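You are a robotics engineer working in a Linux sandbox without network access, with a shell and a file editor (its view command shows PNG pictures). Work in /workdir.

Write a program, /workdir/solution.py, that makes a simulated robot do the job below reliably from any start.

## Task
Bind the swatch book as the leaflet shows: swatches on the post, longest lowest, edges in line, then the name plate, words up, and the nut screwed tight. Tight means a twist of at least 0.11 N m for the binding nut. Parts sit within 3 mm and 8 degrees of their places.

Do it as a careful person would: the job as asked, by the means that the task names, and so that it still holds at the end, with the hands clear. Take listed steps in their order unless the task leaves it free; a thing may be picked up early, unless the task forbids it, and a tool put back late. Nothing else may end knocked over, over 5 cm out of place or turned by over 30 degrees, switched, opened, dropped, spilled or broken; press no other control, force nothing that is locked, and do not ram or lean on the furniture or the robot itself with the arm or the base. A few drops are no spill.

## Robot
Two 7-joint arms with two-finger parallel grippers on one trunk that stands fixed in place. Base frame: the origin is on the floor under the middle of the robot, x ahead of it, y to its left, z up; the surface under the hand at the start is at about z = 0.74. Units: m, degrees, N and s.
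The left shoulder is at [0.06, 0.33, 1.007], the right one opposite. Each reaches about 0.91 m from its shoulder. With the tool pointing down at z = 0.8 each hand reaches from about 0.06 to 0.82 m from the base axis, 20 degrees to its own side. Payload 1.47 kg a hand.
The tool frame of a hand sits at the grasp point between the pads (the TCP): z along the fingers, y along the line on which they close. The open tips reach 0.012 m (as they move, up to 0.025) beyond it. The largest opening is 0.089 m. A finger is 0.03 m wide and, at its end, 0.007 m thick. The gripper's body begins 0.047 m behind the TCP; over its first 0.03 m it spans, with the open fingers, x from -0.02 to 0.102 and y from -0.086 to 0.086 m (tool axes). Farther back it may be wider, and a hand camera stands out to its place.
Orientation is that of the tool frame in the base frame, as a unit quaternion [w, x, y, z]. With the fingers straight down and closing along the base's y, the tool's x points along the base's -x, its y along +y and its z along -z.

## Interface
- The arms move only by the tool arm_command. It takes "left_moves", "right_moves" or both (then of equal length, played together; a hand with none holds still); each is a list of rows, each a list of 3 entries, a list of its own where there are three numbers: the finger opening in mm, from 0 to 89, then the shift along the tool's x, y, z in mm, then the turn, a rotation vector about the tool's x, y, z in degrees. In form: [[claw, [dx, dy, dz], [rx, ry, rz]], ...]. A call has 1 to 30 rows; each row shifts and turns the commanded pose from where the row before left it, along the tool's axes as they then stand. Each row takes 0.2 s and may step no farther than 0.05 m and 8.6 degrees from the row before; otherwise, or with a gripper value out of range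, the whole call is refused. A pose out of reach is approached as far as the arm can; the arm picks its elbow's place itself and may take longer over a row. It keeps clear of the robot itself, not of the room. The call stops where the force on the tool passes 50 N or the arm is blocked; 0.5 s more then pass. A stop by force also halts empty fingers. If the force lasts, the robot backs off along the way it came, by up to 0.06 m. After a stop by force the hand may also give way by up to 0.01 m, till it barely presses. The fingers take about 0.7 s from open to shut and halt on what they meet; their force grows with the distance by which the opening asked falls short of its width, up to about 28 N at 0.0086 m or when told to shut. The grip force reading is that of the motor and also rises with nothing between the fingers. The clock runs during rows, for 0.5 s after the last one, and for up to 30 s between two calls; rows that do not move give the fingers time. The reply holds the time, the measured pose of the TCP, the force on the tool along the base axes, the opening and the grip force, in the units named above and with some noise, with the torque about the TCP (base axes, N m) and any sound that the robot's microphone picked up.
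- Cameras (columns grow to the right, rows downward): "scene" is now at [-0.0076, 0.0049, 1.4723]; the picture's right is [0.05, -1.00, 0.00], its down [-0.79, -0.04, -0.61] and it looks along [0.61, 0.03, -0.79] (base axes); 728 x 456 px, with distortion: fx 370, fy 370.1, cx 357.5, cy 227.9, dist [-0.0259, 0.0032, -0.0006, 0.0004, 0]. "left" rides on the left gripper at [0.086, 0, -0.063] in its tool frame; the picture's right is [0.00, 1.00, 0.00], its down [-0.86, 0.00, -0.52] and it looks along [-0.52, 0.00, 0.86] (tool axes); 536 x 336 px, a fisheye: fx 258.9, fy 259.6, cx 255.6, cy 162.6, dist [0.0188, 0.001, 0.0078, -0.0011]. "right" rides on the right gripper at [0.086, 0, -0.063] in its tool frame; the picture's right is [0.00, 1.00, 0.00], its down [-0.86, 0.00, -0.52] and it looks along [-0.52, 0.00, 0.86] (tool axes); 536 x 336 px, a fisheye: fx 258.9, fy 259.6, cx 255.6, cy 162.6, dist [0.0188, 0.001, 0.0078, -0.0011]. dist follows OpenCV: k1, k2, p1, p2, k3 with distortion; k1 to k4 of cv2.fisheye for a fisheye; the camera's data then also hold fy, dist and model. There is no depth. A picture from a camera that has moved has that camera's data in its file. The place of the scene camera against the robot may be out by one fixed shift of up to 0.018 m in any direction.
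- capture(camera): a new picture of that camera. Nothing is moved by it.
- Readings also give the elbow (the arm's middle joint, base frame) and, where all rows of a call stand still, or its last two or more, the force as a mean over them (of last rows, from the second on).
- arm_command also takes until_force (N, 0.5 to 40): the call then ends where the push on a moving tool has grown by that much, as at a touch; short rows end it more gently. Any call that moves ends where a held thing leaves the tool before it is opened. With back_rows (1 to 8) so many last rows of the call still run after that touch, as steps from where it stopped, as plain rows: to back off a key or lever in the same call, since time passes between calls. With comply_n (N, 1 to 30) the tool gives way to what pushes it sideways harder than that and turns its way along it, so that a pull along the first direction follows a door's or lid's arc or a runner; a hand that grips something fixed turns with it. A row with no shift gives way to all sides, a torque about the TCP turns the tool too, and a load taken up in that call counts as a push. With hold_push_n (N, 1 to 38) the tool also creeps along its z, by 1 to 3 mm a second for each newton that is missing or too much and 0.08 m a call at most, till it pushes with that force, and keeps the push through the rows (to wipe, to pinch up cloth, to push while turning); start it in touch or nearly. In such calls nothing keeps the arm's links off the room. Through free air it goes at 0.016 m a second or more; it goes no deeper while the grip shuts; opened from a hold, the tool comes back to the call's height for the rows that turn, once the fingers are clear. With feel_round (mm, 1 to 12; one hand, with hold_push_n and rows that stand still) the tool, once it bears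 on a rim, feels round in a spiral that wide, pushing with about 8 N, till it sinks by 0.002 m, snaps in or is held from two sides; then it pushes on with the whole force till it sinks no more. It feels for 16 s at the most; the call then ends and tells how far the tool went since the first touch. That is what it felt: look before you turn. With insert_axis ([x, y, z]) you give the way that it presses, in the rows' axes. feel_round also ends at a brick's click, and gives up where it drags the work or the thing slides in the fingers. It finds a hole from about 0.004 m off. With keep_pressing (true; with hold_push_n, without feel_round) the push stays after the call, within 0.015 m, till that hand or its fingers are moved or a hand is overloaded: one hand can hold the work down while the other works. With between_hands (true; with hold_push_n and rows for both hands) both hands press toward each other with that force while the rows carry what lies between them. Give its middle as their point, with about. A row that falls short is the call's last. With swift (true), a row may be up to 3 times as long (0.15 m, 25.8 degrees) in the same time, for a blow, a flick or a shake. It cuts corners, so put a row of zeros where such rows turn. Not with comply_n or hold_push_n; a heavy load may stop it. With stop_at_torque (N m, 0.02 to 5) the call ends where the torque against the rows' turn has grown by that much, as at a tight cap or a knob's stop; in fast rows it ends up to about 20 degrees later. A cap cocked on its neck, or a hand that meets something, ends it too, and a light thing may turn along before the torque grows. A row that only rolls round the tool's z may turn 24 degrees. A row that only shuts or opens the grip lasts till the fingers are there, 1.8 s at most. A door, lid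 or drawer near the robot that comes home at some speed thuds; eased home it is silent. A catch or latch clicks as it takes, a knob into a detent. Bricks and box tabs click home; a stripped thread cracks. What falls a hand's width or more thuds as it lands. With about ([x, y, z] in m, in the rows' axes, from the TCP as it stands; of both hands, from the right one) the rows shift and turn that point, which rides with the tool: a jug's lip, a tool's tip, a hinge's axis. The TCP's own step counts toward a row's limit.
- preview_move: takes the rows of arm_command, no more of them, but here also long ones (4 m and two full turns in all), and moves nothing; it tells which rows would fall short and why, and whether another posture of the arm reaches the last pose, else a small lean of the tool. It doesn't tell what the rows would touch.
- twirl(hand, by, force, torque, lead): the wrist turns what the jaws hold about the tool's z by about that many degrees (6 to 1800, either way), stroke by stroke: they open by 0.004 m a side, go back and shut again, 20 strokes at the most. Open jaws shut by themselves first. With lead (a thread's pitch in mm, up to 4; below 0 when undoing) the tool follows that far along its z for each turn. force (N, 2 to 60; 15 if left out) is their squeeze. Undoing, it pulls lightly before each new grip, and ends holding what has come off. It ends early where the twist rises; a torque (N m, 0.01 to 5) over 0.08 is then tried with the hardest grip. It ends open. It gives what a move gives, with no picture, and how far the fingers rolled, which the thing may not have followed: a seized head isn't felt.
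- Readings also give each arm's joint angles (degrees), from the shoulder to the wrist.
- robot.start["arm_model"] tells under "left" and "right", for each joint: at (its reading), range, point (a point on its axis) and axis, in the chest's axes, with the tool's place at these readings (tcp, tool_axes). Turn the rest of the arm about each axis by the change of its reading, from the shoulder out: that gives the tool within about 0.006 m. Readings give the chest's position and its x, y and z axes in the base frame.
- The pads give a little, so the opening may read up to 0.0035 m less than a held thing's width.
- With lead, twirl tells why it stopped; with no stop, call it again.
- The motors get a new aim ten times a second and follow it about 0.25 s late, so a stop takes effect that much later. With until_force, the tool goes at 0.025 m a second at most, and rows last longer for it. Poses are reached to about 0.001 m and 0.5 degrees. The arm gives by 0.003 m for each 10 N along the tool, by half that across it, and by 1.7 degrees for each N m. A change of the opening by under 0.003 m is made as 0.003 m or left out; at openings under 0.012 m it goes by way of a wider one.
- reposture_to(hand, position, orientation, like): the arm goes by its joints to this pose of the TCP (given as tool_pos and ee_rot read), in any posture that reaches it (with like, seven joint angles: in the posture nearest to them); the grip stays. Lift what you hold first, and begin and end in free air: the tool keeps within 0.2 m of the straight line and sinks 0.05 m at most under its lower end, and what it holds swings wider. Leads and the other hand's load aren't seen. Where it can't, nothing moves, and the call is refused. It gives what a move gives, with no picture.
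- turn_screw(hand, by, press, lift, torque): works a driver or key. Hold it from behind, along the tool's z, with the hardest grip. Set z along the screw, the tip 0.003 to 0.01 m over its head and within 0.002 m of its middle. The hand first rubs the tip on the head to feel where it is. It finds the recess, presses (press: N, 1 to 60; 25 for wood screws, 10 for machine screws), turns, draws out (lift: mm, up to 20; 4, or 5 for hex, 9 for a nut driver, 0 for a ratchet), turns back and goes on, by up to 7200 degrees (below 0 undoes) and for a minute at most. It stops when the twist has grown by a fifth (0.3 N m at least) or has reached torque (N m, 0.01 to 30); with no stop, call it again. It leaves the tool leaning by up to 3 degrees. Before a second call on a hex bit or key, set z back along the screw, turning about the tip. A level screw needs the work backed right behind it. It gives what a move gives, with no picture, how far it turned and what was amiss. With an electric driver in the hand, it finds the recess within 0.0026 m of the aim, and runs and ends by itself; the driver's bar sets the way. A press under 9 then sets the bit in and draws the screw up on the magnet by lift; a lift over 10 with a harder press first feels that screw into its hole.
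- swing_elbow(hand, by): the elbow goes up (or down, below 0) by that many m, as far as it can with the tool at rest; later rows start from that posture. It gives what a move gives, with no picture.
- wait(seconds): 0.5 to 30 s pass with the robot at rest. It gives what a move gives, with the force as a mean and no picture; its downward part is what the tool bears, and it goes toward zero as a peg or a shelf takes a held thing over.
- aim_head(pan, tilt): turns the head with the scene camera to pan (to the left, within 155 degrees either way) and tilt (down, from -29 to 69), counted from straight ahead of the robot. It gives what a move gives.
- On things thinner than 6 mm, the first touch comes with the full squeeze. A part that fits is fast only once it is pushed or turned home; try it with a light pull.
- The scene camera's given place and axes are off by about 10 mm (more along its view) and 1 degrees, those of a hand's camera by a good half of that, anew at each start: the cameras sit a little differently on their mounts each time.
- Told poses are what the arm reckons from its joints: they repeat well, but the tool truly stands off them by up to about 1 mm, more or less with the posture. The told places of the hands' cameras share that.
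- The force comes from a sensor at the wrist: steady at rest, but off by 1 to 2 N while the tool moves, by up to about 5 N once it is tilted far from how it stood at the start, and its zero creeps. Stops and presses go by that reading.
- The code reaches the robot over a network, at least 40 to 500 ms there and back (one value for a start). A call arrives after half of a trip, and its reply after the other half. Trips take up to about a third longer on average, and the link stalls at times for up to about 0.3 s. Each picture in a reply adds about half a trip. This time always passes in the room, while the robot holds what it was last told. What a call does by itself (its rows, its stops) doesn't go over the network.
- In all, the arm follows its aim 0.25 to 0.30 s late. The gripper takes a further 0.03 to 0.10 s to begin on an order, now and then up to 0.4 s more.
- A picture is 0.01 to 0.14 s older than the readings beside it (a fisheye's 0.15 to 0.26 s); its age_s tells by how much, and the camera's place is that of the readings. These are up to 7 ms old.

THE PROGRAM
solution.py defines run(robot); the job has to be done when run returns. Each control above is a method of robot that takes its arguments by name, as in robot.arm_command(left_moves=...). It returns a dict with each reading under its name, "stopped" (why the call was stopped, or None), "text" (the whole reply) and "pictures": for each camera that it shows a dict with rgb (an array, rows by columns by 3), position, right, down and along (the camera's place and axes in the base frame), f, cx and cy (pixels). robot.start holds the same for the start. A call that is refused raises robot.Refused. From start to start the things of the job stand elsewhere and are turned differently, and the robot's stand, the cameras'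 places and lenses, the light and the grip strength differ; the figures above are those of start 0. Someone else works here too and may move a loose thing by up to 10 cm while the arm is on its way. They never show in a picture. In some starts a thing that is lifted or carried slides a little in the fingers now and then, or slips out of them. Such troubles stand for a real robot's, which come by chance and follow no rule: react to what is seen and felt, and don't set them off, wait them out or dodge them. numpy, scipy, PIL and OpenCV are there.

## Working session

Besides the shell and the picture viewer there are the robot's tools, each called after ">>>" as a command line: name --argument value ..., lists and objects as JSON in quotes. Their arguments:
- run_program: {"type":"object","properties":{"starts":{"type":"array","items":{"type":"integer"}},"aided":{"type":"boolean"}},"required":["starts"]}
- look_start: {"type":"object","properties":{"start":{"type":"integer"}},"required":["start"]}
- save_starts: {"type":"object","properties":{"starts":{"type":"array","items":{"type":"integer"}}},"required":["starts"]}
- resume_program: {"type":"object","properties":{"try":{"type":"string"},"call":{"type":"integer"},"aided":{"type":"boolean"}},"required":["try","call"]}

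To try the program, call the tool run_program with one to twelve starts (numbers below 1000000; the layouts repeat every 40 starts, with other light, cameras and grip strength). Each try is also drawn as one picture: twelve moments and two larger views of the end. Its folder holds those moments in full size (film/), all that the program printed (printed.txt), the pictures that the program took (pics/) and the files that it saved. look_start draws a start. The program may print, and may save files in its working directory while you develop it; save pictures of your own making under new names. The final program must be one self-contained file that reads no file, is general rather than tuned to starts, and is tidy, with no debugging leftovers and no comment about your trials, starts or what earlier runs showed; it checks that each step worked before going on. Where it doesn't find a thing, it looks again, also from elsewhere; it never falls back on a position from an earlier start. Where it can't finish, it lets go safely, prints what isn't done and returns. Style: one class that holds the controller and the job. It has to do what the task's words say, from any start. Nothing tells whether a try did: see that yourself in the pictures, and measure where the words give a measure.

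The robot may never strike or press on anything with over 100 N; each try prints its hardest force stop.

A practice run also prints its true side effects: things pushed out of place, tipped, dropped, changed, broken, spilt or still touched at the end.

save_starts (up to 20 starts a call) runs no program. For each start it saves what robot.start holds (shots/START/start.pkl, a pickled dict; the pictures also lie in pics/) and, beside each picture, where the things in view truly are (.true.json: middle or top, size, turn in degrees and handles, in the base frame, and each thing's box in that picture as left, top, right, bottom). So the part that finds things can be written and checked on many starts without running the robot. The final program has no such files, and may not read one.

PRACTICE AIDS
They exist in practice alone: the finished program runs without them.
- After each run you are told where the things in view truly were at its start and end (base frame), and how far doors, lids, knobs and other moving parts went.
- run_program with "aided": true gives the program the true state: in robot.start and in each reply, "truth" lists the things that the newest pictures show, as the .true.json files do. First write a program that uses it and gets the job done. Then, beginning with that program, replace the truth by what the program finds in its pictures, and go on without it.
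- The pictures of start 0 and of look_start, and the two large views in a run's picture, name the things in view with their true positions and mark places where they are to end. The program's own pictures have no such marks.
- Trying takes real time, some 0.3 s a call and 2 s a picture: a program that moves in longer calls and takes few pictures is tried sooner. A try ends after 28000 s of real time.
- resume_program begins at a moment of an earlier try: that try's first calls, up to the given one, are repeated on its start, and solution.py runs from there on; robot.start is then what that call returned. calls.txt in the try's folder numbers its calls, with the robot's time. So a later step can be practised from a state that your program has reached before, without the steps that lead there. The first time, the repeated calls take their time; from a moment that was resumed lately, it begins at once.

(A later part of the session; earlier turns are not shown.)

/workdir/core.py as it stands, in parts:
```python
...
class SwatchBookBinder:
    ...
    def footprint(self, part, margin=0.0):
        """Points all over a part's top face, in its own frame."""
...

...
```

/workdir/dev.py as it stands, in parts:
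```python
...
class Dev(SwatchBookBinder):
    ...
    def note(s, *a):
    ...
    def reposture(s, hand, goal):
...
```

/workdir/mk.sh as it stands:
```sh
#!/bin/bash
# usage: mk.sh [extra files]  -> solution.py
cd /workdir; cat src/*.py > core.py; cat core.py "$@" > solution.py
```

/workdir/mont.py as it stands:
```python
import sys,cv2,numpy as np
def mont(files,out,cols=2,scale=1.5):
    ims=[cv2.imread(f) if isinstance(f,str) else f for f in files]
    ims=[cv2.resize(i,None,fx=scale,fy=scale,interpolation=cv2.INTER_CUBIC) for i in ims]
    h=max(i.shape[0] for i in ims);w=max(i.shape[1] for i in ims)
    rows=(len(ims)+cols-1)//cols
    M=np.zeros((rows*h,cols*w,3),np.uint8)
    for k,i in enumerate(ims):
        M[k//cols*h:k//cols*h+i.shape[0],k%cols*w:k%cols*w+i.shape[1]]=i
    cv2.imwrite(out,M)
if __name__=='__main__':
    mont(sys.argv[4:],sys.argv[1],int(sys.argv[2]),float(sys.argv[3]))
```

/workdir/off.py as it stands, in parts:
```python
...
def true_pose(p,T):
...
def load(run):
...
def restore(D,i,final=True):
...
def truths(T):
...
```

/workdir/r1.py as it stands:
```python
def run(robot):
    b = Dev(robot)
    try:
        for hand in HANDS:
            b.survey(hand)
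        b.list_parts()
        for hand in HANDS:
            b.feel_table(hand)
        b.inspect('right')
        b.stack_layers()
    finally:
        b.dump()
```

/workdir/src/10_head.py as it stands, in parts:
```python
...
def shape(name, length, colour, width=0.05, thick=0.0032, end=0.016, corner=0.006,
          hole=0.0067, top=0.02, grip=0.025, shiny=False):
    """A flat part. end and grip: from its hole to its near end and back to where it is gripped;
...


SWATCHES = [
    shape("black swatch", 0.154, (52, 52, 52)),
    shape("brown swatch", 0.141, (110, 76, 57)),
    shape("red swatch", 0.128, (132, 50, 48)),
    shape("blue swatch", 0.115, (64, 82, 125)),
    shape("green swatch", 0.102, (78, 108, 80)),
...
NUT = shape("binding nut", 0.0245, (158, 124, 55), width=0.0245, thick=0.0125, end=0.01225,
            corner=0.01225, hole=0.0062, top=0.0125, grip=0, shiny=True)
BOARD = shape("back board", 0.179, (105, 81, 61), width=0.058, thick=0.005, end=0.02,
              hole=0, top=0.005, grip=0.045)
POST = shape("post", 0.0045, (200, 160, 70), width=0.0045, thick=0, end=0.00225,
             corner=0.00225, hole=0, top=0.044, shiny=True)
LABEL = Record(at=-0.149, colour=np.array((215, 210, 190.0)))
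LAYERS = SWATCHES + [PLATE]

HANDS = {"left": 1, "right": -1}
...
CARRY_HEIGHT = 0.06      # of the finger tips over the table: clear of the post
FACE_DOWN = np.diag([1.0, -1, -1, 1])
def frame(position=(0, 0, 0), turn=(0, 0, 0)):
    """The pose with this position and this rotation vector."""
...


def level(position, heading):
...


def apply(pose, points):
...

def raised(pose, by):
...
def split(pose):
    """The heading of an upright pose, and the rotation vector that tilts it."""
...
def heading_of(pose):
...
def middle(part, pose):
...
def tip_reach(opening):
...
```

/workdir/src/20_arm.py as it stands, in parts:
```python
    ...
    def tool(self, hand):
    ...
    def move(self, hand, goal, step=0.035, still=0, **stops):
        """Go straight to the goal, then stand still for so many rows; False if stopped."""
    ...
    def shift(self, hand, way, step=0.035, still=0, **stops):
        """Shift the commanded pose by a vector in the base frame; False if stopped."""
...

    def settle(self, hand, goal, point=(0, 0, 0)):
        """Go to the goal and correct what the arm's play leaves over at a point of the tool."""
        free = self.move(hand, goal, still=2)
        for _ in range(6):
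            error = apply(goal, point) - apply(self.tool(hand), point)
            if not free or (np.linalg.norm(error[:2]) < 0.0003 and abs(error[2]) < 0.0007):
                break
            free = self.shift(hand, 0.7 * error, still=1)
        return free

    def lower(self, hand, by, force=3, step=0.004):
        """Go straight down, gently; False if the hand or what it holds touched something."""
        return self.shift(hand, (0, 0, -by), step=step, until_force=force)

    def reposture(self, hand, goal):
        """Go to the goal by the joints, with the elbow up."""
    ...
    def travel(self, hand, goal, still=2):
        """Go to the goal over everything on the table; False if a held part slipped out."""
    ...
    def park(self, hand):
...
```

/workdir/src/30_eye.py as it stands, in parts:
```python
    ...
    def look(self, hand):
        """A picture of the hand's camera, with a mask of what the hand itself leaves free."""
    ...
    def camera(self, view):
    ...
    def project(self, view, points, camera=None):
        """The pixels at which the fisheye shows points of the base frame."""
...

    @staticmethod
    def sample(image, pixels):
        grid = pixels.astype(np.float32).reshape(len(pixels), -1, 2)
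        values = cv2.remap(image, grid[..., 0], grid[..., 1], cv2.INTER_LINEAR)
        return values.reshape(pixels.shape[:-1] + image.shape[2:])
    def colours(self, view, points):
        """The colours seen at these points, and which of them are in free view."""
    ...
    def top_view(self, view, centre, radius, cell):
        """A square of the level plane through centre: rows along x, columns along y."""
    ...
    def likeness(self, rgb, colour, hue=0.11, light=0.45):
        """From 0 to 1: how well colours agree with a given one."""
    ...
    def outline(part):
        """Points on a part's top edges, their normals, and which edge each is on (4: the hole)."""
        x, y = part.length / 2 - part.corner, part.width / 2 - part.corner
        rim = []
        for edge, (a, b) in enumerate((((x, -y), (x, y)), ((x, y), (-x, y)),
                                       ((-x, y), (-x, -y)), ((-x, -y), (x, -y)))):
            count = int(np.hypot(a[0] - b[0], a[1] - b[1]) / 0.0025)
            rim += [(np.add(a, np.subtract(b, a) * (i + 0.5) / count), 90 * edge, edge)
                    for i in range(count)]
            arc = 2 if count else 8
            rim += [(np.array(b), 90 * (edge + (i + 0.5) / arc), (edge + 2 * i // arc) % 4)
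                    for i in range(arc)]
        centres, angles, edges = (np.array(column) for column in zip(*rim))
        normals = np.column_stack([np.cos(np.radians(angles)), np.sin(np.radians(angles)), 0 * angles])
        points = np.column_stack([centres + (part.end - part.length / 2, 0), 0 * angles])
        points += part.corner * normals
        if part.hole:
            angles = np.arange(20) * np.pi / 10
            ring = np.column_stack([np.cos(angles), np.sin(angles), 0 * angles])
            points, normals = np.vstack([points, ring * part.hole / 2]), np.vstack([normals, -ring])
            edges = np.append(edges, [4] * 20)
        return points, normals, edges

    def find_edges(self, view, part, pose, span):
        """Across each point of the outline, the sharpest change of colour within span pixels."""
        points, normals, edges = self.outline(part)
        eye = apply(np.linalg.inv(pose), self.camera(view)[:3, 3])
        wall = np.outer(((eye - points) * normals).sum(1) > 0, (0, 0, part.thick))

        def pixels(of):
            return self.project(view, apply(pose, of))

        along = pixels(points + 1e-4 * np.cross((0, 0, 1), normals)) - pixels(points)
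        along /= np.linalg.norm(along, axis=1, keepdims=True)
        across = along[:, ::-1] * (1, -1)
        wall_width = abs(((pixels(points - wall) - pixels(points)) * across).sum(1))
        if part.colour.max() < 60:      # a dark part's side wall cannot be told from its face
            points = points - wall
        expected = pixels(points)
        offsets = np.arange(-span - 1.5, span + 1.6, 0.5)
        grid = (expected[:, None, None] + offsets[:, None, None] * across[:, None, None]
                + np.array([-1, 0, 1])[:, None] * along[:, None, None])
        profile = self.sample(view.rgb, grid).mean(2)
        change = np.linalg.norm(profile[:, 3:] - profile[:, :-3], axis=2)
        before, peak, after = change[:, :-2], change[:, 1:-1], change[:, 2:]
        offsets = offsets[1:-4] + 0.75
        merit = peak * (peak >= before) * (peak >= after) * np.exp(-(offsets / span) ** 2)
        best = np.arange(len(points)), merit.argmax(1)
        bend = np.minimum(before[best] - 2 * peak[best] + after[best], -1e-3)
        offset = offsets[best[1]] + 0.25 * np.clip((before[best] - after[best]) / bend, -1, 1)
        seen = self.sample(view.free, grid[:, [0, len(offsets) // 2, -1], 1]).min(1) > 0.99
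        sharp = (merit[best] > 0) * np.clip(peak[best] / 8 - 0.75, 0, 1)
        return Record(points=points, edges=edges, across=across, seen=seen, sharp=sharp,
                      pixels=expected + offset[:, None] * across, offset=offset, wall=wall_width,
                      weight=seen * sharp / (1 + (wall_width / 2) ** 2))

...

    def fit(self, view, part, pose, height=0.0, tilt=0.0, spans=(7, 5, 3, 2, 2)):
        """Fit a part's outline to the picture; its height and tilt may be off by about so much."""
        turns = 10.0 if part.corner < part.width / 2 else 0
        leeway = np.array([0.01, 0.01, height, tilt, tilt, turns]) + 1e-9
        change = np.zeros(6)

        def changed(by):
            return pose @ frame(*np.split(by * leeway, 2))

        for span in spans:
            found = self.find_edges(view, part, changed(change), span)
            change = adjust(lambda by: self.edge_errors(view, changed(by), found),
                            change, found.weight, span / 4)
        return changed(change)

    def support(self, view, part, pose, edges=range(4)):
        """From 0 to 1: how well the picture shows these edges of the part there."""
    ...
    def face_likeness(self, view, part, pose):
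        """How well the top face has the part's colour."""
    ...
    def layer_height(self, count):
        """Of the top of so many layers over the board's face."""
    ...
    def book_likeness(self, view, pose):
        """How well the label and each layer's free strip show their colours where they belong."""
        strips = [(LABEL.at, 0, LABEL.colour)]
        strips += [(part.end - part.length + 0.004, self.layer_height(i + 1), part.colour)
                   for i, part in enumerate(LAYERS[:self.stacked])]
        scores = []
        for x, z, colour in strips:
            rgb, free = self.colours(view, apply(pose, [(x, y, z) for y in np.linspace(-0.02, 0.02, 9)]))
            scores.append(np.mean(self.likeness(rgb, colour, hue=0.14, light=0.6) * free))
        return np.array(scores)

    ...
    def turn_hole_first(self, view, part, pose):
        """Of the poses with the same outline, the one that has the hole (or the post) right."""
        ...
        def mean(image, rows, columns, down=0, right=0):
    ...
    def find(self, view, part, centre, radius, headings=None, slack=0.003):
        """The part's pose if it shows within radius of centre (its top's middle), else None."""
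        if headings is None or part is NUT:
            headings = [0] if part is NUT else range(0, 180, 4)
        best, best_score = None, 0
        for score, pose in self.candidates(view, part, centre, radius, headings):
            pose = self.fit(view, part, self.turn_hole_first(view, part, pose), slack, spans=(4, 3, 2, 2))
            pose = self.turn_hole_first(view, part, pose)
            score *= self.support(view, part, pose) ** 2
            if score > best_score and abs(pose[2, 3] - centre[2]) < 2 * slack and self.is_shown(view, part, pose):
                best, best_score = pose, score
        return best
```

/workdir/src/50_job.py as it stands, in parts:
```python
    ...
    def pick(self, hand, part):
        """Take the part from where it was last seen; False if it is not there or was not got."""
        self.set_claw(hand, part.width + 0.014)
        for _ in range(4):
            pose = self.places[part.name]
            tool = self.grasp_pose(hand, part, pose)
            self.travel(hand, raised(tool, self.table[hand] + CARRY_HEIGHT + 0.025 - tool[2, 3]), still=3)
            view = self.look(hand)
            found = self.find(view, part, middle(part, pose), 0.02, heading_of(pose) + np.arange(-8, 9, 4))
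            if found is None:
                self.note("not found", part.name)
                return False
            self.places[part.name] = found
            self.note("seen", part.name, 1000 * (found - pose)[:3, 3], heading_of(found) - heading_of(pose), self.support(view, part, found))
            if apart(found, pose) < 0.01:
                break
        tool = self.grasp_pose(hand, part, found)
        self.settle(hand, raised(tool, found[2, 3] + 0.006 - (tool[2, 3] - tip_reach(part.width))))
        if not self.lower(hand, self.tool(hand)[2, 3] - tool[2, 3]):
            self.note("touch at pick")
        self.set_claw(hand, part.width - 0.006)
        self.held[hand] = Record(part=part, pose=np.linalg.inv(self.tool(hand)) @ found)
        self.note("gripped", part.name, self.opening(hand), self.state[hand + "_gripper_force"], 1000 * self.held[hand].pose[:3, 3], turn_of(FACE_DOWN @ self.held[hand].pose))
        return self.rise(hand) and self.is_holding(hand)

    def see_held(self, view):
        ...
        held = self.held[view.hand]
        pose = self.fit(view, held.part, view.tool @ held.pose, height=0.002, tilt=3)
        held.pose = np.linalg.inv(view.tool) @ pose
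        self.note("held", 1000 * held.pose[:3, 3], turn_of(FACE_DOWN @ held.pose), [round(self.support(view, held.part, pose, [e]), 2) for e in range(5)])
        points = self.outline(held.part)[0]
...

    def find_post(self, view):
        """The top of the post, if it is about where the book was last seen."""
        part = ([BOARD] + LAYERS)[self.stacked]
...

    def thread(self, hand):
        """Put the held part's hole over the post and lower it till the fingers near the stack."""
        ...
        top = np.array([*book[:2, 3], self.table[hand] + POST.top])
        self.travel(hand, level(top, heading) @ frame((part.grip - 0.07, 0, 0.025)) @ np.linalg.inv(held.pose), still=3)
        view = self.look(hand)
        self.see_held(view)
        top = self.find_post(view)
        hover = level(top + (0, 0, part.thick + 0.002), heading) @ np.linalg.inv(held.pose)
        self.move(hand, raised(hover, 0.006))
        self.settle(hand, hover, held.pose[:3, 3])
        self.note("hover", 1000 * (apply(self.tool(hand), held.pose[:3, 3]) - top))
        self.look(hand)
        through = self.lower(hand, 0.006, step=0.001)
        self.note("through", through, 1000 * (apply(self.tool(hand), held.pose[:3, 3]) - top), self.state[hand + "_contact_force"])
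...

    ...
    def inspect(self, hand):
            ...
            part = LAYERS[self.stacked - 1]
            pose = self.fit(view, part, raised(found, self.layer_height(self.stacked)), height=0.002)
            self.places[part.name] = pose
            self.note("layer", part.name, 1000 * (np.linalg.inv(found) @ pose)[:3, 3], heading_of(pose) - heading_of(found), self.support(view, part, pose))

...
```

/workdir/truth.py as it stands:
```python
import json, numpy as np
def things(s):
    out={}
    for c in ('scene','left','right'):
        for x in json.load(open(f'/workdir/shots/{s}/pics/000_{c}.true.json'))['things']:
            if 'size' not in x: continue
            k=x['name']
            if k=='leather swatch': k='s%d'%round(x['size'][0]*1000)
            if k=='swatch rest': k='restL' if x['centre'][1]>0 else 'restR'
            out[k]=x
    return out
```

View /workdir/v/a.png

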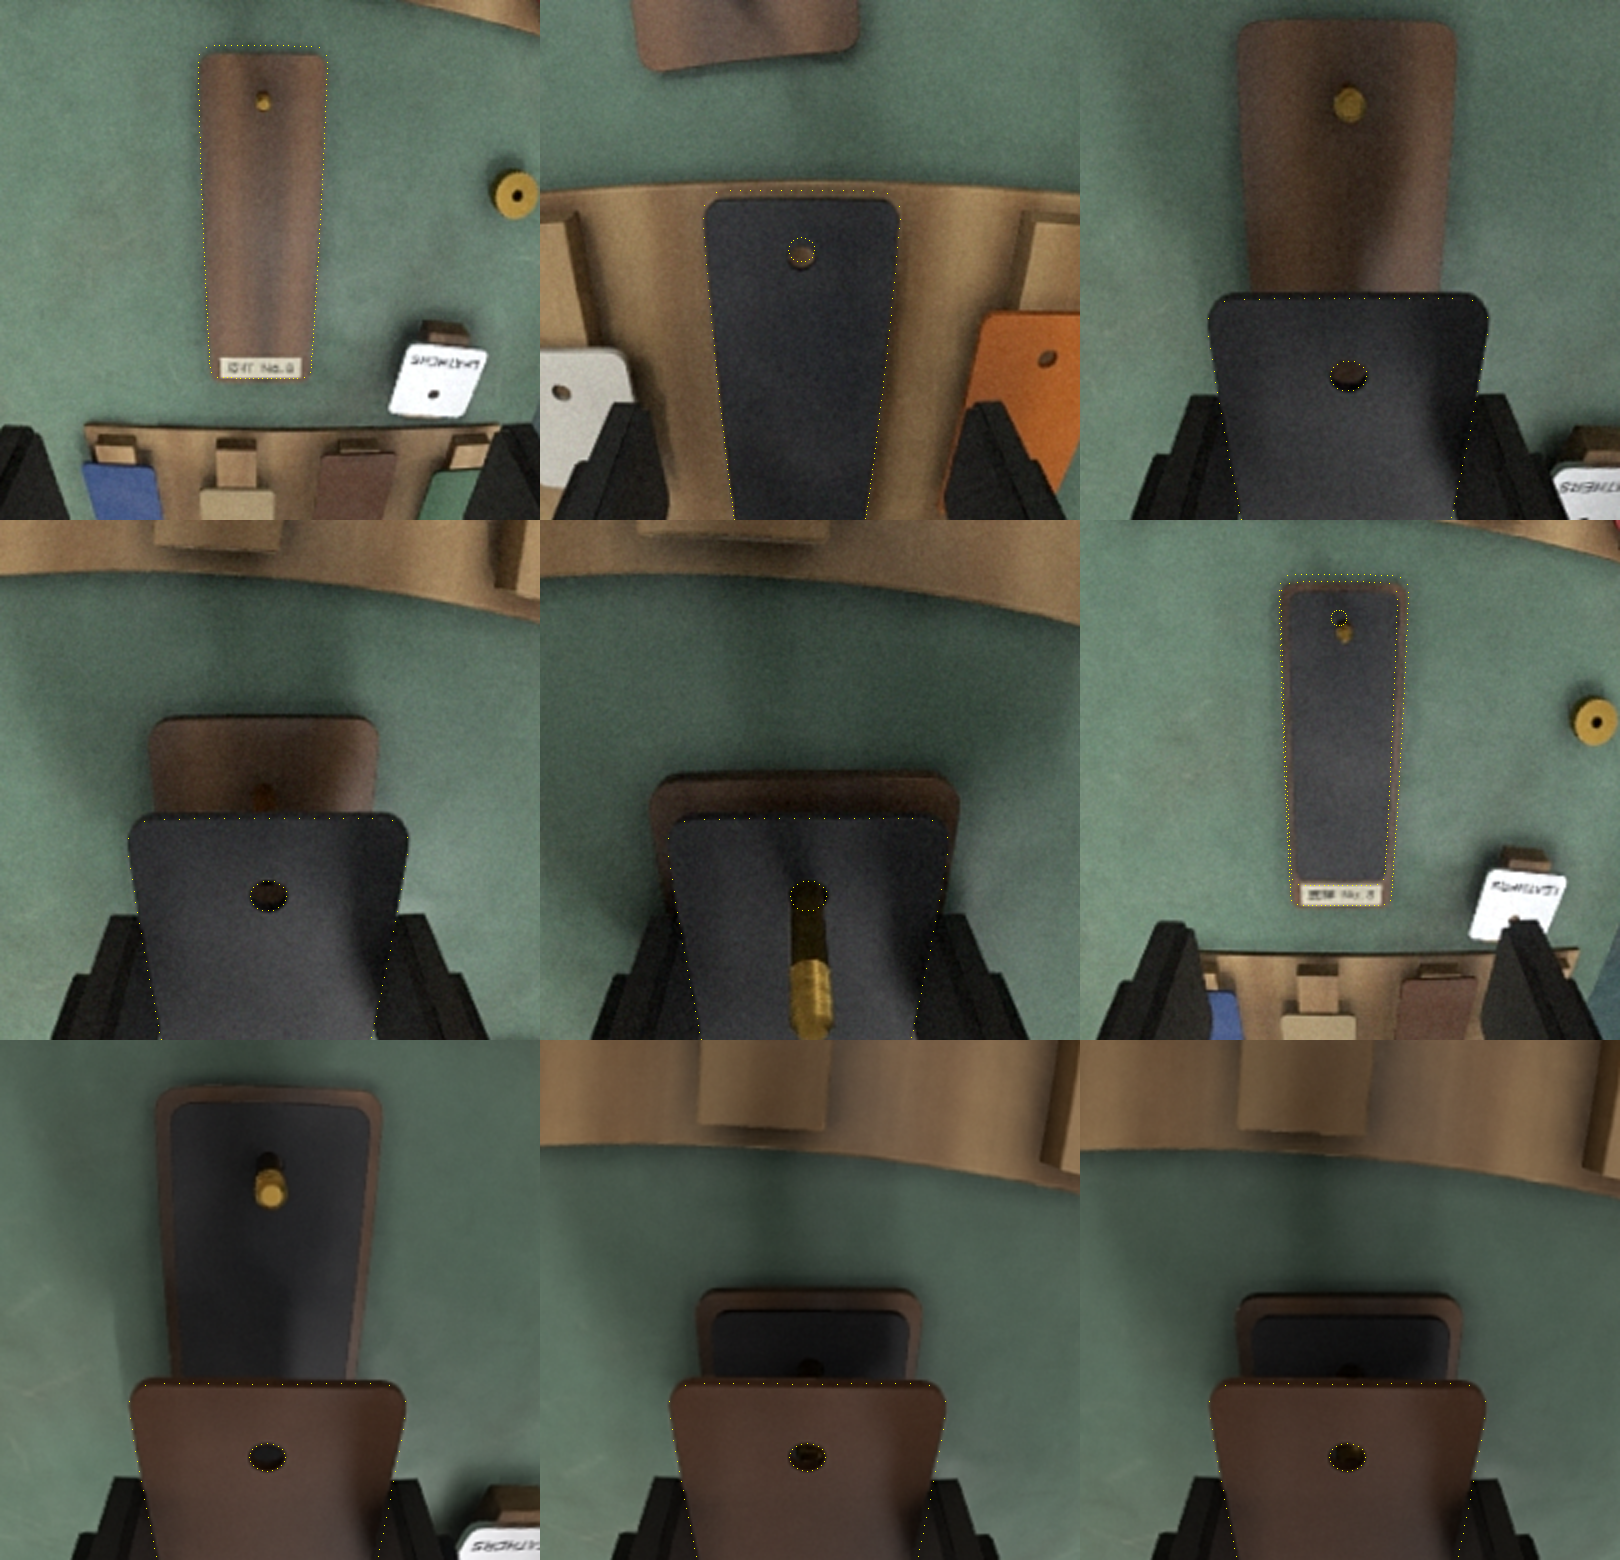

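```bash
cd /workdir; export OMP_NUM_THREADS=1 OPENBLAS_NUM_THREADS=1; python3 - <<'E'
from off import *
D=load('008_start0');ims=[]
for i in (13,14,15,16,17,18,19,20,21):
    b,v=restore(D,i);T=truths(D['shots'][i]['truth']);k='s154' if i<18 else 's141'
    print(i,T[k]['centre'],T[k]['yaw'],T[k]['tilt'],T[k]['foot_top_z'],v.tool[:3,3]*1000,split(v.tool@FACE_DOWN))
for i in (12,17):
    b,v=restore(D,i);bp=level((0.586,0.029,0.745),-89)@frame((0.0695,0,0))
    xs=np.arange(0.03,-0.17,-0.0002);ys=np.arange(0.04,-0.04,-0.0002)
    P=np.stack(np.meshgrid(xs,ys,[0],indexing='ij'),-1)[:,:,0]
    im=b.colours(v,apply(bp,P))[0][...,::-1].astype(np.uint8).copy()
    for x in np.arange(0.03,-0.17,-0.01): r=int(round((0.03-x)/.0002));cv2.line(im,(0,r),(30,r),(0,255,255));cv2.putText(im,'%d'%round(x*1000),(0,r-2),0,.4,(0,255,255))
    ims.append(np.ascontiguousarray(im.transpose(1,0,2)[::-1]))
    pr=im[:,150:250].astype(float).mean(1);g=np.linalg.norm(pr[5:]-pr[:-5],axis=1);pk=[j for j in range(1,len(g)-1) if g[j]>8 and g[j]>=g[max(0,j-6):j+7].max()];print('x edges',[(round(xs[j]*1000-.5,1),int(g[j])) for j in pk])
    for r in (500,900):
        pr=im[r-10:r+10,35:].astype(float).mean(0);g=np.linalg.norm(pr[5:]-pr[:-5],axis=1);pk=[j for j in range(1,len(g)-1) if g[j]>8 and g[j]>=g[max(0,j-6):j+7].max()];print('y edges',r,[(round(ys[j+35]*1000-.5,1),int(g[j])) for j in pk])
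mont(ims,'v/a.png',1,1)
E
cat > r2.py <<'E'
def run(robot):
    b = Dev(robot)
    for hand,(x,y,hd) in (('left',(0.56,0.0,-89)),('left',(0.55,0.05,60)),('right',(0.56,0.0,-89)),('right',(0.5,0,10))):
        b.reposture(hand, level((0.42, 0.3 * HANDS[hand], 1.02), hd) @ FACE_DOWN)
        goal=level((x,y,0.90),hd)@FACE_DOWN
        b.travel(hand,raised(goal,0.03)@frame((-0.045,0,0)))
        def e(): return np.round(1000*(apply(b.tool(hand),(0.025,0,0.017))-apply(goal,(0.025,0,0.017))),1)
        b.move(hand,raised(goal,0.012),still=1);out=[e()]
        for rep in range(3):
            b.shift(hand,(0,0,-0.012),step=0.004,still=1);out.append(e());err=e()
            for k in range(3):
                b.lower(hand,0.002,step=0.001);out.append(e())
            b.note(hand,*out);out=[]
            b.shift(hand,np.array([-err[0]/1000,-err[1]/1000,0.018]),still=1);out.append(e())
        b.park(hand)
E
./mk.sh dev.py r2.py
```

```text
13 [0.592, -0.173, 0.758] -94.0 0 [0.757, 0.76] [ 595.7 -136.6  825.8] (np.float64(85.78778145632728), array([-0.25, -0.07,  0.  ]))
14 [0.586, 0.065, 0.807] 91.0 0 [0.805, 0.809] [585.9  26.5 826.9] (np.float64(-89.18960644521057), array([-0.32, -0.  ,  0.  ]))
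15 [0.586, 0.021, 0.788] 90.0 0 [0.786, 0.79] [586.7 -17.3 807.3] (np.float64(-89.67583803859172), array([-0.41,  0.57,  0.  ]))
16 [0.586, 0.021, 0.75] 90.0 0 [0.748, 0.752] [586.  -17.4 769.7] (np.float64(-89.67583803859172), array([-0.41,  0.57,  0.  ]))
17 [0.586, 0.02, 0.746] 90.0 0 [0.745, 0.748] [586.8  12.7 930.4] (np.float64(-89.02753486746694), array([-0.08,  0.08,  0.  ]))
18 [0.521, 0.235, 0.758] -90.0 0 [0.757, 0.76] [520.9 265.  825.1] (np.float64(89.83791869503706), array([ 0.16,  0.32, -0.  ]))
19 [0.585, 0.057, 0.806] 91.0 1 [0.804, 0.807] [586.1  26.3 825.1] (np.float64(-89.02753486746695), array([ 0.4 ,  0.25, -0.  ]))
20 [0.588, 0.01, 0.784] 90.0 3 [0.778, 0.789] [587.4 -19.2 804.4] (np.float64(-90.0), array([-2.59,  0.  ,  0.  ]))
21 [0.588, 0.009, 0.783] 90.0 3 [0.777, 0.788] [587.6 -20.5 803.4] (np.float64(-90.0), array([-2.59,  0.  ,  0.  ]))
x edges [(np.float64(22.9), 8), (np.float64(19.1), 12), (np.float64(-0.5), 8), (np.float64(-3.3), 15), (np.float64(-7.1), 16), (np.float64(-143.5), 100), (np.float64(-147.7), 22), (np.float64(-153.3), 25), (np.float64(-157.9), 108)]
y edges 500 [(np.float64(28.9), 16), (np.float64(26.7), 10), (np.float64(19.7), 8), (np.float64(-14.5), 10), (np.float64(-28.7), 9), (np.float64(-37.1), 9)]
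y edges 900 [(np.float64(30.3), 12), (np.float64(23.3), 109), (np.float64(18.7), 68), (np.float64(16.5), 10), (np.float64(13.1), 38), (np.float64(10.7), 36), (np.float64(8.3), 68), (np.float64(4.9), 34), (np.float64(-0.9), 33), (np.float64(-3.1), 32), (np.float64(-7.7), 20), (np.float64(-10.1), 47), (np.float64(-14.7), 37), (np.float64(-19.3), 57), (np.float64(-23.9), 79), (np.float64(-29.7), 8)]
x edges [(np.float64(23.1), 10), (np.float64(19.5), 17), (np.float64(15.7), 14), (np.float64(-3.1), 11), (np.float64(-144.7), 60), (np.float64(-147.5), 39), (np.float64(-153.3), 40), (np.float64(-159.1), 78)]
y edges 500 [(np.float64(29.1), 17), (np.float64(25.9), 9), (np.float64(0.7), 8), (np.float64(-26.7), 28), (np.float64(-29.7), 16)]
y edges 900 [(np.float64(29.7), 17), (np.float64(23.7), 76), (np.float64(19.1), 64), (np.float64(13.3), 49), (np.float64(9.7), 40), (np.float64(7.5), 21), (np.float64(3.9), 72), (np.float64(-0.7), 31), (np.float64(-2.9), 24), (np.float64(-7.7), 30), (np.float64(-11.1), 23), (np.float64(-15.7), 44), (np.float64(-19.3), 72), (np.float64(-23.9), 87), (np.float64(-28.7), 9)]
```

View /workdir/v/a.png

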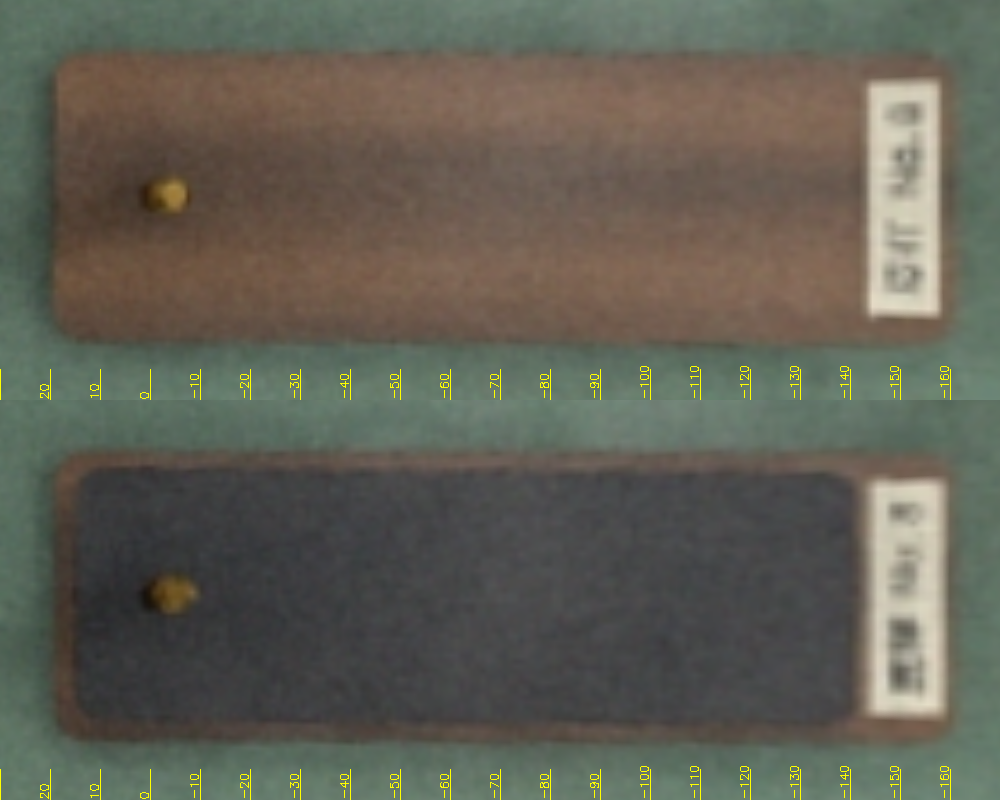

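>>> run_program --starts '[0]' --aided true

```text
start 0: the program ran to its end; ended at 146 s after 77 calls; force stops 0; side effects: none; picture: runs/009_start0/film.png
truly, at the start (base frame, m): back board middle [0.586, 0.029, 0.762], turned 91.0 degrees; leather swatch middle [0.592, -0.173, 0.758], turned -94.0 degrees; leather swatch middle [0.521, 0.235, 0.758], turned -90.0 degrees; leather swatch middle [0.436, -0.161, 0.758], turned -94.0 degrees; leather swatch middle [0.677, 0.235, 0.758], turned -90.0 degrees; leather swatch middle [0.443, 0.234, 0.758], turned -90.0 degrees; leather swatch middle [0.67, -0.179, 0.758], turned -94.0 degrees; leather swatch middle [0.599, 0.235, 0.758], turned -90.0 degrees; leather swatch middle [0.514, -0.167, 0.758], turned -94.0 degrees; name plate middle [0.483, 0.108, 0.758], turned -96.0 degrees; binding nut middle [0.457, -0.002, 0.746], turned 173.0 degrees; swatch rest middle [0.56, 0.235, 0.748], turned -90.0 degrees; plate block middle [0.483, 0.108, 0.748], turned -96.0 degrees; swatch rest middle [0.553, -0.17, 0.748], turned -94.0 degrees; brown mailer left inner wall middle [0.59, -0.391, 0.741], turned to 0.0 degrees (shut 90.0, open 0.0); brown mailer left wall top middle [0.59, -0.425, 0.741], turned to 0.0 degrees (shut 90.0, open 0.0)
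truly, at the end (base frame, m): back board middle [0.586, 0.029, 0.762], turned 91.0 degrees; leather swatch middle [0.592, -0.173, 0.758], turned -94.0 degrees; leather swatch middle [0.521, 0.235, 0.758], turned -90.0 degrees; leather swatch middle [0.436, -0.161, 0.758], turned -94.0 degrees; leather swatch middle [0.677, 0.235, 0.758], turned -90.0 degrees; leather swatch middle [0.443, 0.234, 0.758], turned -90.0 degrees; leather swatch middle [0.67, -0.179, 0.758], turned -94.0 degrees; leather swatch middle [0.599, 0.235, 0.758], turned -90.0 degrees; leather swatch middle [0.514, -0.167, 0.758], turned -94.0 degrees; name plate middle [0.483, 0.108, 0.758], turned -96.0 degrees; binding nut middle [0.457, -0.002, 0.746], turned 173.0 degrees; brown mailer left front ear middle [0.506, -0.471, 0.741], turned to -0.0 degrees (shut 90.0, open 0.0); brown mailer front wall middle [0.505, -0.58, 0.741], turned to 0.0 degrees (shut 90.0, open 0.0); brown mailer left outer wall middle [0.59, -0.46, 0.741], turned to -0.0 degrees (shut 90.0, open 0.0); brown mailer left wall top middle [0.59, -0.425, 0.741], turned to 0.0 degrees (shut 90.0, open 0.0); brown mailer left inner wall middle [0.59, -0.391, 0.741], turned to 0.0 degrees (shut 90.0, open 0.0)
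truly, parts that move: brown mailer left inner wall turns from 90 (shut) to 0 (open) degrees: 0 at the start, 0 to 0 on the way, 0 at the end; brown mailer left wall top turns from 90 (shut) to 0 (open) degrees: 0 at the start, 0 to 0 on the way, 0 at the end; brown mailer left front ear turns from 90 (shut) to 0 (open) degrees: -0 at the start, -0 to -0 on the way, -0 at the end; brown mailer front wall turns from 90 (shut) to 0 (open) degrees: 0 at the start, 0 to 0 on the way, 0 at the end; brown mailer left outer wall turns from 90 (shut) to 0 (open) degrees: -0 at the start, -0 to -0 on the way, -0 at the end
```

```bash
cd /workdir; cat runs/009_start0/dev.txt | cut -c1-220
```

```text
0 REPOSTURE left [0.42 0.3  1.02] [104.1, -30.4, -74.9, 116.0, -30.6, 75.0, -139.9]
17 left [ 0.5  0.  12.4] [0.3 0.  0.2] [ 0.3  0.  -1.9] [ 0.5 -0.1 -3.9] [ 0.1  0.1 -5.8]
25 left [-0.2  0.5 12. ] [-0.   0.4 -0.2] [ 0.2  0.2 -2.2] [ 0.1  0.  -4. ] [ 0.1  0.1 -6. ]
33 left [-0.  -0.4 12.5] [-0.  -0.2 -0.5] [ 0.1 -0.4 -2. ] [ 0.1 -0.3 -4. ] [ 0.1 -0.2 -6.3]
37 REPOSTURE left [0.42 0.3  1.02] [-7.5, -9.6, -10.6, 131.9, -1.9, 57.6, -105.9]
53 left [-0.1  0.6 11.8] [-0.3  0.2  0. ] [ 0.1  0.1 -1.9] [ 0.3  0.  -4.6] [-0.  -0.1 -6.4]
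61 left [-0.  -0.5 11.7] [ 0.5 -0.4 -0.3] [ 0.5 -0.3 -2.6] [ 0.5 -0.1 -4.8] [ 0.5 -0.3 -6.6]
69 left [-0.4  0.1 11.1] [-0.1  0.4 -1.1] [-0.1  0.1 -2.9] [-0.1  0.3 -4.9] [-0.   0.1 -7. ]
74 REPOSTURE right [ 0.42 -0.3   1.02] [55.7, -27.8, -67.3, 130.7, -28.6, 63.6, -115.6]
90 right [-0.2 -0.3 11.5] [ 0.1 -0.  -0.4] [ 0.2  0.1 -2.1] [ 0.2  0.2 -4. ] [ 0.1  0.2 -6.1]
98 right [-0.5 -0.1 11.8] [-0.4 -0.  -0.5] [-0.3  0.2 -2.5] [-0.4  0.1 -4.3] [-0.2  0.1 -6.3]
106 right [ 0.3  0.1 12.3] [ 0.1  0.3 -0.4] [ 0.1  0.3 -2.5] [ 0.2  0.5 -4.5] [ 0.3  0.4 -6.8]
111 REPOSTURE right [ 0.42 -0.3   1.02] [-8.6, -9.6, -9.5, 131.6, -1.8, 57.6, 72.2]
125 right [-0.4 -0.9 11.5] [-0.2 -0.8 -0.1] [-0.2 -0.8 -2.1] [-0.1 -0.6 -4.4] [ 0.3 -0.7 -6.2]
133 right [ 0.4  0.2 11.5] [-0.1  0.  -0.6] [ 0.1  0.  -2.5] [ 0.3  0.3 -4.5] [ 0.3  0.3 -6.5]
141 right [ 0.3  0.1 11.8] [-0.1  0.  -1.1] [ 0.1  0.2 -2.5] [-0.   0.  -4.7] [ 0.1  0.2 -6.9]
```

```bash
cd /workdir; python3 - <<'E'
p='/workdir/src/10_head.py';s=open(p).read()
a=s.index('POST = shape');b=s.index('LAYERS =')
s=s[:a]+'''LABEL = shape("label", 0.014, (215, 210, 190), width=0.047, thick=0, end=-0.143, corner=0.001, hole=0)
POST = Record(top=0.044, colour=np.array((190, 150, 60.0)))
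'''+s[b:]
open(p,'w').write(s)

p='/workdir/src/30_eye.py';s=open(p).read()
s=s.replace('''    @staticmethod
    def outline(part):
        """Points on a part's top edges, their normals, and which edge each is on (4: the hole)."""
''','''    def outline(self, part):
        """Points on a part's top edges, their normals, and which edge each is on (4: the hole).

        The label stands in for the board's far edge, which it outshines.
        """
''')
s=s.replace('''            edges = np.append(edges, [4] * 20)
''','''            edges = np.append(edges, [4] * 20)
        if part is BOARD:
            label, kept = self.outline(LABEL), points[:, 0] > LABEL.end - LABEL.length
            points, normals = np.vstack([points[kept], label[0]]), np.vstack([normals[kept], label[1]])
            edges = np.append(edges[kept], [2] * len(label[2]))
''')
s=s.replace('''        wall = np.outer(((eye - points) * normals).sum(1) > 0, (0, 0, part.thick))
''','''        label = (edges == 2) & (part is BOARD)
        wall = np.outer((((eye - points) * normals).sum(1) > 0) & ~label, (0, 0, part.thick))
''')
s=s.replace('''        across = along[:, ::-1] * (1, -1)
''','''        across = along[:, ::-1] * (-1, 1)
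''')
s=s.replace('''        merit = peak * (peak >= before) * (peak >= after) * np.exp(-(offsets / span) ** 2)
''','''        colour = np.where(label[:, None], LABEL.colour, part.colour)[:, None]
        own = 0.2 + self.likeness(profile[:, :-5], colour, hue=0.16, light=0.8)
        merit = own * peak * (peak >= before) * (peak >= after) * np.exp(-(offsets / span) ** 2)
''')
s=s.replace('''    def fit(self, view, part, pose, height=0.0, tilt=0.0, spans=(7, 5, 3, 2, 2)):
        """Fit a part's outline to the picture; its height and tilt may be off by about so much."""
        turns = 10.0 if part.corner < part.width / 2 else 0
        leeway = np.array([0.01, 0.01, height, tilt, tilt, turns]) + 1e-9
        change = np.zeros(6)
''','''    def fit(self, view, part, pose, place=0.004, height=0.0, tilt=0.0):
        """Fit a part's outline to the picture, from a pose that may be off by about so much."""
        leeway = np.array([place, place, height, tilt, tilt, 10 * (part is not NUT)]) + 1e-9
        widest = place * view.lens["f"] / np.linalg.norm(pose[:3, 3] - self.camera(view)[:3, 3])
        spans = [max(2, round(widest * share)) for share in (1, 0.7, 0.45, 0.25, 0)]
        change = np.zeros(6)
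''')
s=s.replace('''        points, normals, edges = self.outline(part)
        rgb, free = self.colours(view, apply(pose, (points - 0.004 * normals)[edges < 4]))
''','''        rgb, free = self.colours(view, apply(pose, self.footprint(part, -0.004)))
''')
s=s.replace("strips = [(LABEL.at, 0, LABEL.colour)]","strips = [(LABEL.end - LABEL.length + 0.003, 0, LABEL.colour)]")
s=s.replace("self.turn_hole_first(view, part, pose), slack, spans=(4, 3, 2, 2))","self.turn_hole_first(view, part, pose), height=slack)")
s+='''
    def find_post(self, view, near):
        """The top of the post, seen from straight above as the middle of rings; None if unseen."""
        cell = 0.00015
        points, rgb, free = self.top_view(view, near, 0.009, cell)
        radii = np.hypot(*np.mgrid[-30:31, -30:31]) * cell
        rings = [np.exp(-((radii - radius) / 0.0002) ** 2) for radius in np.arange(0.0015, 0.0037, 0.0003)]
        means = np.array([cv2.filter2D(rgb, -1, ring / ring.sum()) for ring in rings])
        contrast = np.sqrt((np.diff(means, axis=0) ** 2).sum((0, 3)))
        brass = self.likeness(cv2.blur(rgb, (17, 17)), POST.colour, hue=0.25, light=1.0)
        merit = contrast * (brass > 0.4) * ndimage.binary_erosion(free, iterations=24)
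        best = np.unravel_index(merit.argmax(), merit.shape)
        self.note("post", 1000 * (points[best] - near)[:2], merit[best], brass[best], rgb[best])
        return points[best] if merit[best] > 12 else None

    def find_layer(self, view, book, index):
        """The pose of a layer on the post, and how well the view shows it."""
        part, pose = LAYERS[index], raised(book, self.layer_height(index + 1))
        turns = np.degrees(0.0015 / part.length) * np.arange(-25, 26)
        pose = max((pose @ level((0, 0, 0), turn) for turn in sorted(turns, key=abs)),
                   key=lambda option: self.support(view, part, option))
        pose = self.fit(view, part, pose, place=0.001)
        return pose, self.support(view, part, pose)
'''
open(p,'w').write(s)

p='/workdir/src/20_arm.py';s=open(p).read()
a=s.index('    def settle');b=s.index('    def lower')
s=s[:a]+'''    def settle(self, hand, goal, point=(0, 0, 0)):
        """Come down to the goal, and again from a corrected place if a point of the tool misses.

        The joints' play stays the same only while the arm keeps moving the same way.
        """
        run_up = np.array([0, 0, 0.008])
        free = self.move(hand, raised(goal, run_up[2]))
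        for attempt in range(4):
            free = free and self.shift(hand, -run_up, step=0.004, still=1)
            error = apply(goal, point) - apply(self.tool(hand), point)
            if not free or np.linalg.norm(error[:2]) < 0.00045 or attempt == 3:
                return free
            free = self.shift(hand, run_up + 0.8 * error)

'''+s[b:]
open(p,'w').write(s)

p='/workdir/src/50_job.py';s=open(p).read()
a=s.index('    def find_post');b=s.index('    def thread')
s=s[:a]+s[b:]
s=s.replace("height=0.002, tilt=3)","height=0.002, tilt=0.3)")
s=s.replace("[round(self.support(view, held.part, pose, [e]), 2) for e in range(5)]","np.array([self.support(view, held.part, pose, [e]) for e in range(5)])")
s=s.replace('''        self.travel(hand, level(top, heading) @ frame((part.grip - 0.07, 0, 0.025)) @ np.linalg.inv(held.pose), still=3)
''','''        camera = self.mount[hand][:3, 3]
        above = 0.004 - camera[0], camera[1], CARRY_HEIGHT + tip_reach(part.width) - POST.top
        self.travel(hand, level(top, heading) @ frame(above) @ FACE_DOWN, still=3)
''')
s=s.replace("top = self.find_post(view)\n","top = self.find_post(view, top)\n        if top is None:\n            return False\n")
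s=s.replace("        self.move(hand, raised(hover, 0.006))\n","")
s=s.replace('''            pose = self.fit(view, part, raised(found, self.layer_height(self.stacked)), height=0.002)
''','''            pose, _ = self.find_layer(view, found, self.stacked - 1)
''')
s=s.replace('''        self.look(hand)
        through =''','''        through =''')
open(p,'w').write(s)
E
export OMP_NUM_THREADS=1 OPENBLAS_NUM_THREADS=1; ./mk.sh dev.py r1.py; python3 - <<'E'
from off import *
D=load('008_start0')
b,v=restore(D,12);P,N,K=b.outline(BOARD);tp=level((0.586,0.029,0.745),-89)@frame((0.0695,0,0))
f=b.find_edges(v,BOARD,tp,2);out=b.project(v,apply(tp,P+1e-3*N))-b.project(v,apply(tp,P));print('across outward',((out*f.across).sum(1)>0).mean())
for i in (12,17):
    b,v=restore(D,i);q=b.find(v,BOARD,middle(BOARD,tp),0.02);print(i,(q-tp)[:3,3]*1000,heading_of(q),[round(float(b.support(v,BOARD,q,[e])),2) for e in range(4)],b.book_likeness(v,q),b.face_likeness(v,BOARD,q))
l,sup=b.find_layer(v,q,0);print((np.linalg.inv(q)@l)[:3,3]*1000,heading_of(l),sup)
b,v=restore(D,13);p=SWATCHES[0];tp=true_pose(p,things(0));q=b.find(v,p,middle(p,tp),0.02);print((q-tp)[:3,3]*1000,heading_of(q),b.support(v,p,q))
for i in (14,19):
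    b,v=restore(D,i);print(b.find_post(v,np.array([.587,-.0405,.784]))*1000)
E
```

```text
across outward 1.0
12 [-0.22  0.87 -0.16] -88.97610333651703 [0.95, 0.9, 1.0, 0.95] [0.99] 0.5662253859631331
17 [-0.74  0.39  1.5 ] -89.2446503172652 [0.98, 1.0, 1.0, 0.98] [1.   0.88] 0.09368756125300498
[-0.23 -0.12  3.2 ] -89.406357052375 0.66686416
[0.74 0.43 0.54] 85.74076362116142 0.99276084
post [-0.6  -0.75] 28.008183 0.7668983088202149 [103.18  80.95  36.87]
[586.4  -41.25 784.  ]
post [-0.6  -0.45] 63.61347 0.8406331968878613 [165.06 128.86  58.31]
[586.4  -40.95 784.  ]
```

>>> run_program --starts '[0]' --aided true

```text
start 0: the program ran to its end; ended at 186 s after 84 calls; force stops 0; side effects: sw brown is still touched; picture: runs/010_start0/film.png
truly, at the start (base frame, m): back board middle [0.586, 0.029, 0.762], turned 91.0 degrees; leather swatch middle [0.592, -0.173, 0.758], turned -94.0 degrees; leather swatch middle [0.521, 0.235, 0.758], turned -90.0 degrees; leather swatch middle [0.436, -0.161, 0.758], turned -94.0 degrees; leather swatch middle [0.677, 0.235, 0.758], turned -90.0 degrees; leather swatch middle [0.443, 0.234, 0.758], turned -90.0 degrees; leather swatch middle [0.67, -0.179, 0.758], turned -94.0 degrees; leather swatch middle [0.599, 0.235, 0.758], turned -90.0 degrees; leather swatch middle [0.514, -0.167, 0.758], turned -94.0 degrees; name plate middle [0.483, 0.108, 0.758], turned -96.0 degrees; binding nut middle [0.457, -0.002, 0.746], turned 173.0 degrees; swatch rest middle [0.56, 0.235, 0.748], turned -90.0 degrees; plate block middle [0.483, 0.108, 0.748], turned -96.0 degrees; swatch rest middle [0.553, -0.17, 0.748], turned -94.0 degrees; brown mailer left inner wall middle [0.59, -0.391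, 0.741], turned to 0.0 degrees (shut 90.0, open 0.0); brown mailer left wall top middle [0.59, -0.425, 0.741], turned to 0.0 degrees (shut 90.0, open 0.0)
truly, at the end (base frame, m): back board middle [0.586, 0.029, 0.762], turned 91.0 degrees; leather swatch middle [0.586, 0.02, 0.746], turned 91.0 degrees; leather swatch middle [0.587, 0.017, 0.784], turned 89.0 degrees; leather swatch middle [0.436, -0.161, 0.758], turned -94.0 degrees; leather swatch middle [0.677, 0.235, 0.758], turned -90.0 degrees; leather swatch middle [0.443, 0.234, 0.758], turned -90.0 degrees; leather swatch middle [0.67, -0.179, 0.758], turned -94.0 degrees; leather swatch middle [0.599, 0.235, 0.758], turned -90.0 degrees; leather swatch middle [0.514, -0.167, 0.758], turned -94.0 degrees; name plate middle [0.483, 0.108, 0.758], turned -96.0 degrees; binding nut middle [0.457, -0.002, 0.746], turned 173.0 degrees; plate block middle [0.483, 0.108, 0.748], turned -96.0 degrees; swatch rest middle [0.553, -0.17, 0.748], turned -94.0 degrees; brown mailer left front ear middle [0.506, -0.471, 0.741], turned to -0.0 degrees (shut 90.0, open 0.0); brown mailer front wall middle [0.505, -0.58, 0.741], turned to 0.0 degrees (shut 90.0, open 0.0); brown mailer left outer wall middle [0.59, -0.46, 0.741], turned to -0.0 degrees (shut 90.0, open 0.0)
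truly, parts that move: brown mailer left inner wall turns from 90 (shut) to 0 (open) degrees: 0 at the start, 0 to 0 on the way, 0 at the end; brown mailer left wall top turns from 90 (shut) to 0 (open) degrees: 0 at the start, 0 to 0 on the way, 0 at the end; brown mailer left front ear turns from 90 (shut) to 0 (open) degrees: -0 at the start, -0 to -0 on the way, -0 at the end; brown mailer front wall turns from 90 (shut) to 0 (open) degrees: 0 at the start, 0 to 0 on the way, 0 at the end; brown mailer left outer wall turns from 90 (shut) to 0 (open) degrees: -0 at the start, -0 to -0 on the way, -0 at the end
```

```bash
cd /workdir; grep -v " look " runs/010_start0/dev.txt | cut -c1-180; tail -3 runs/010_start0/calls.txt
```

```text
0 REPOSTURE left [0.42 0.3  1.02] [104.1, -30.4, -74.9, 116.0, -30.6, 75.0, -139.9]
24 calibrated left 5 [-0.1 -0.9  0.7 -0.2  0.1 -0.6] 0.1601 [-1.51 -0.48 -0.07  1.51  0.74 -0.22  0.26 -0.27  0.37  0.77  0.46 -0.14 -1.04 -0.44 -0.01]
33 REPOSTURE right [ 0.42 -0.3   1.02] [56.0, -26.8, -67.7, 130.2, -27.7, 63.8, -116.3]
61 calibrated right 4 [-0.4  0.8  1.4  1.3  0.8  0.2] 0.1471 [ 0.27 -0.11 -0.19 -0.03  0.16 -0.03 -0.33  0.17  0.3   0.63 -0.05 -0.02 -0.55 -0.16 -0.09]
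84 stop left stopped in row 15 (left hand): the force on the tool changed by as much as was asked; the commanded pose now lies on the row's line, as far along as the tool got F [0.
84 table left -0.0001 [0.2, 0.1, 0.8] [0.52 0.   0.  ]
102 stop right stopped in row 15 (right hand): the force on the tool changed by as much as was asked; the commanded pose now lies on the row's line, as far along as the tool got F 
102 table right 0.0003 [-0.1, -0.6, 0.0] [0.52 0.   0.  ]
110 book [-0.55 -0.83 -0.26] -89.341 0.9710249 [1.]
118 seen black swatch [0.35 0.01 0.44] -0.0792 0.9958367
128 gripped black swatch 0.0497 14.8 [25.46  0.34 17.79] [-0.25  0.07  0.11]
137 held [25.77  0.41 17.66] [-0.24  0.19 -0.05] [1.   1.   0.   0.96 0.88]
137 post [-0.6 -0.9] 16.517897 0.6825 [72.24 53.79 18.88]
141 hover [0.   0.22 4.1 ]
143 through True [ 0.1   0.22 -1.5 ] [0.3, -0.8, 0.0]
145 stop right stopped in row 4 (right hand): the force on the tool changed by as much as was asked; the commanded pose now lies on the row's line, as far along as the tool got F [
145 down [ -0.02  -0.51 -10.26] [-0.1, -1.0, -0.5]
151 book [-0.35 -0.62  1.49] -89.4765 0.9744671 [1.  0.9]
151 layer black swatch [-0.36  0.18  3.2 ] 0.3617 0.724951
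161 seen brown swatch [-0.62  0.26  0.78] -0.1567 0.96981275
171 gripped brown swatch 0.0497 14.5 [25.48 -0.01 17.38] [ 0.   -0.32  0.19]
180 held [27.62  0.11 13.52] [-0.   -0.11  1.34] [0.97 0.74 0.   0.47 1.  ]
180 post [-0.3 -0.9] 45.761604 0.8126 [128.92  98.17  43.77]
184 hover [-0.07 -0.19  6.96]
186 stop left stopped in row 4 (left hand): the force on the tool changed by as much as was asked; the commanded pose now lies on the row's line, as far along as the tool got F [0.
186 through False [ 0.03 -0.13  7.04] [0.1, 0.5, 1.4]
186 end real 131.9874 cpu 11.924
82 183.9 s arm_command
83 185.5 s arm_command
84 185.9 s capture
```

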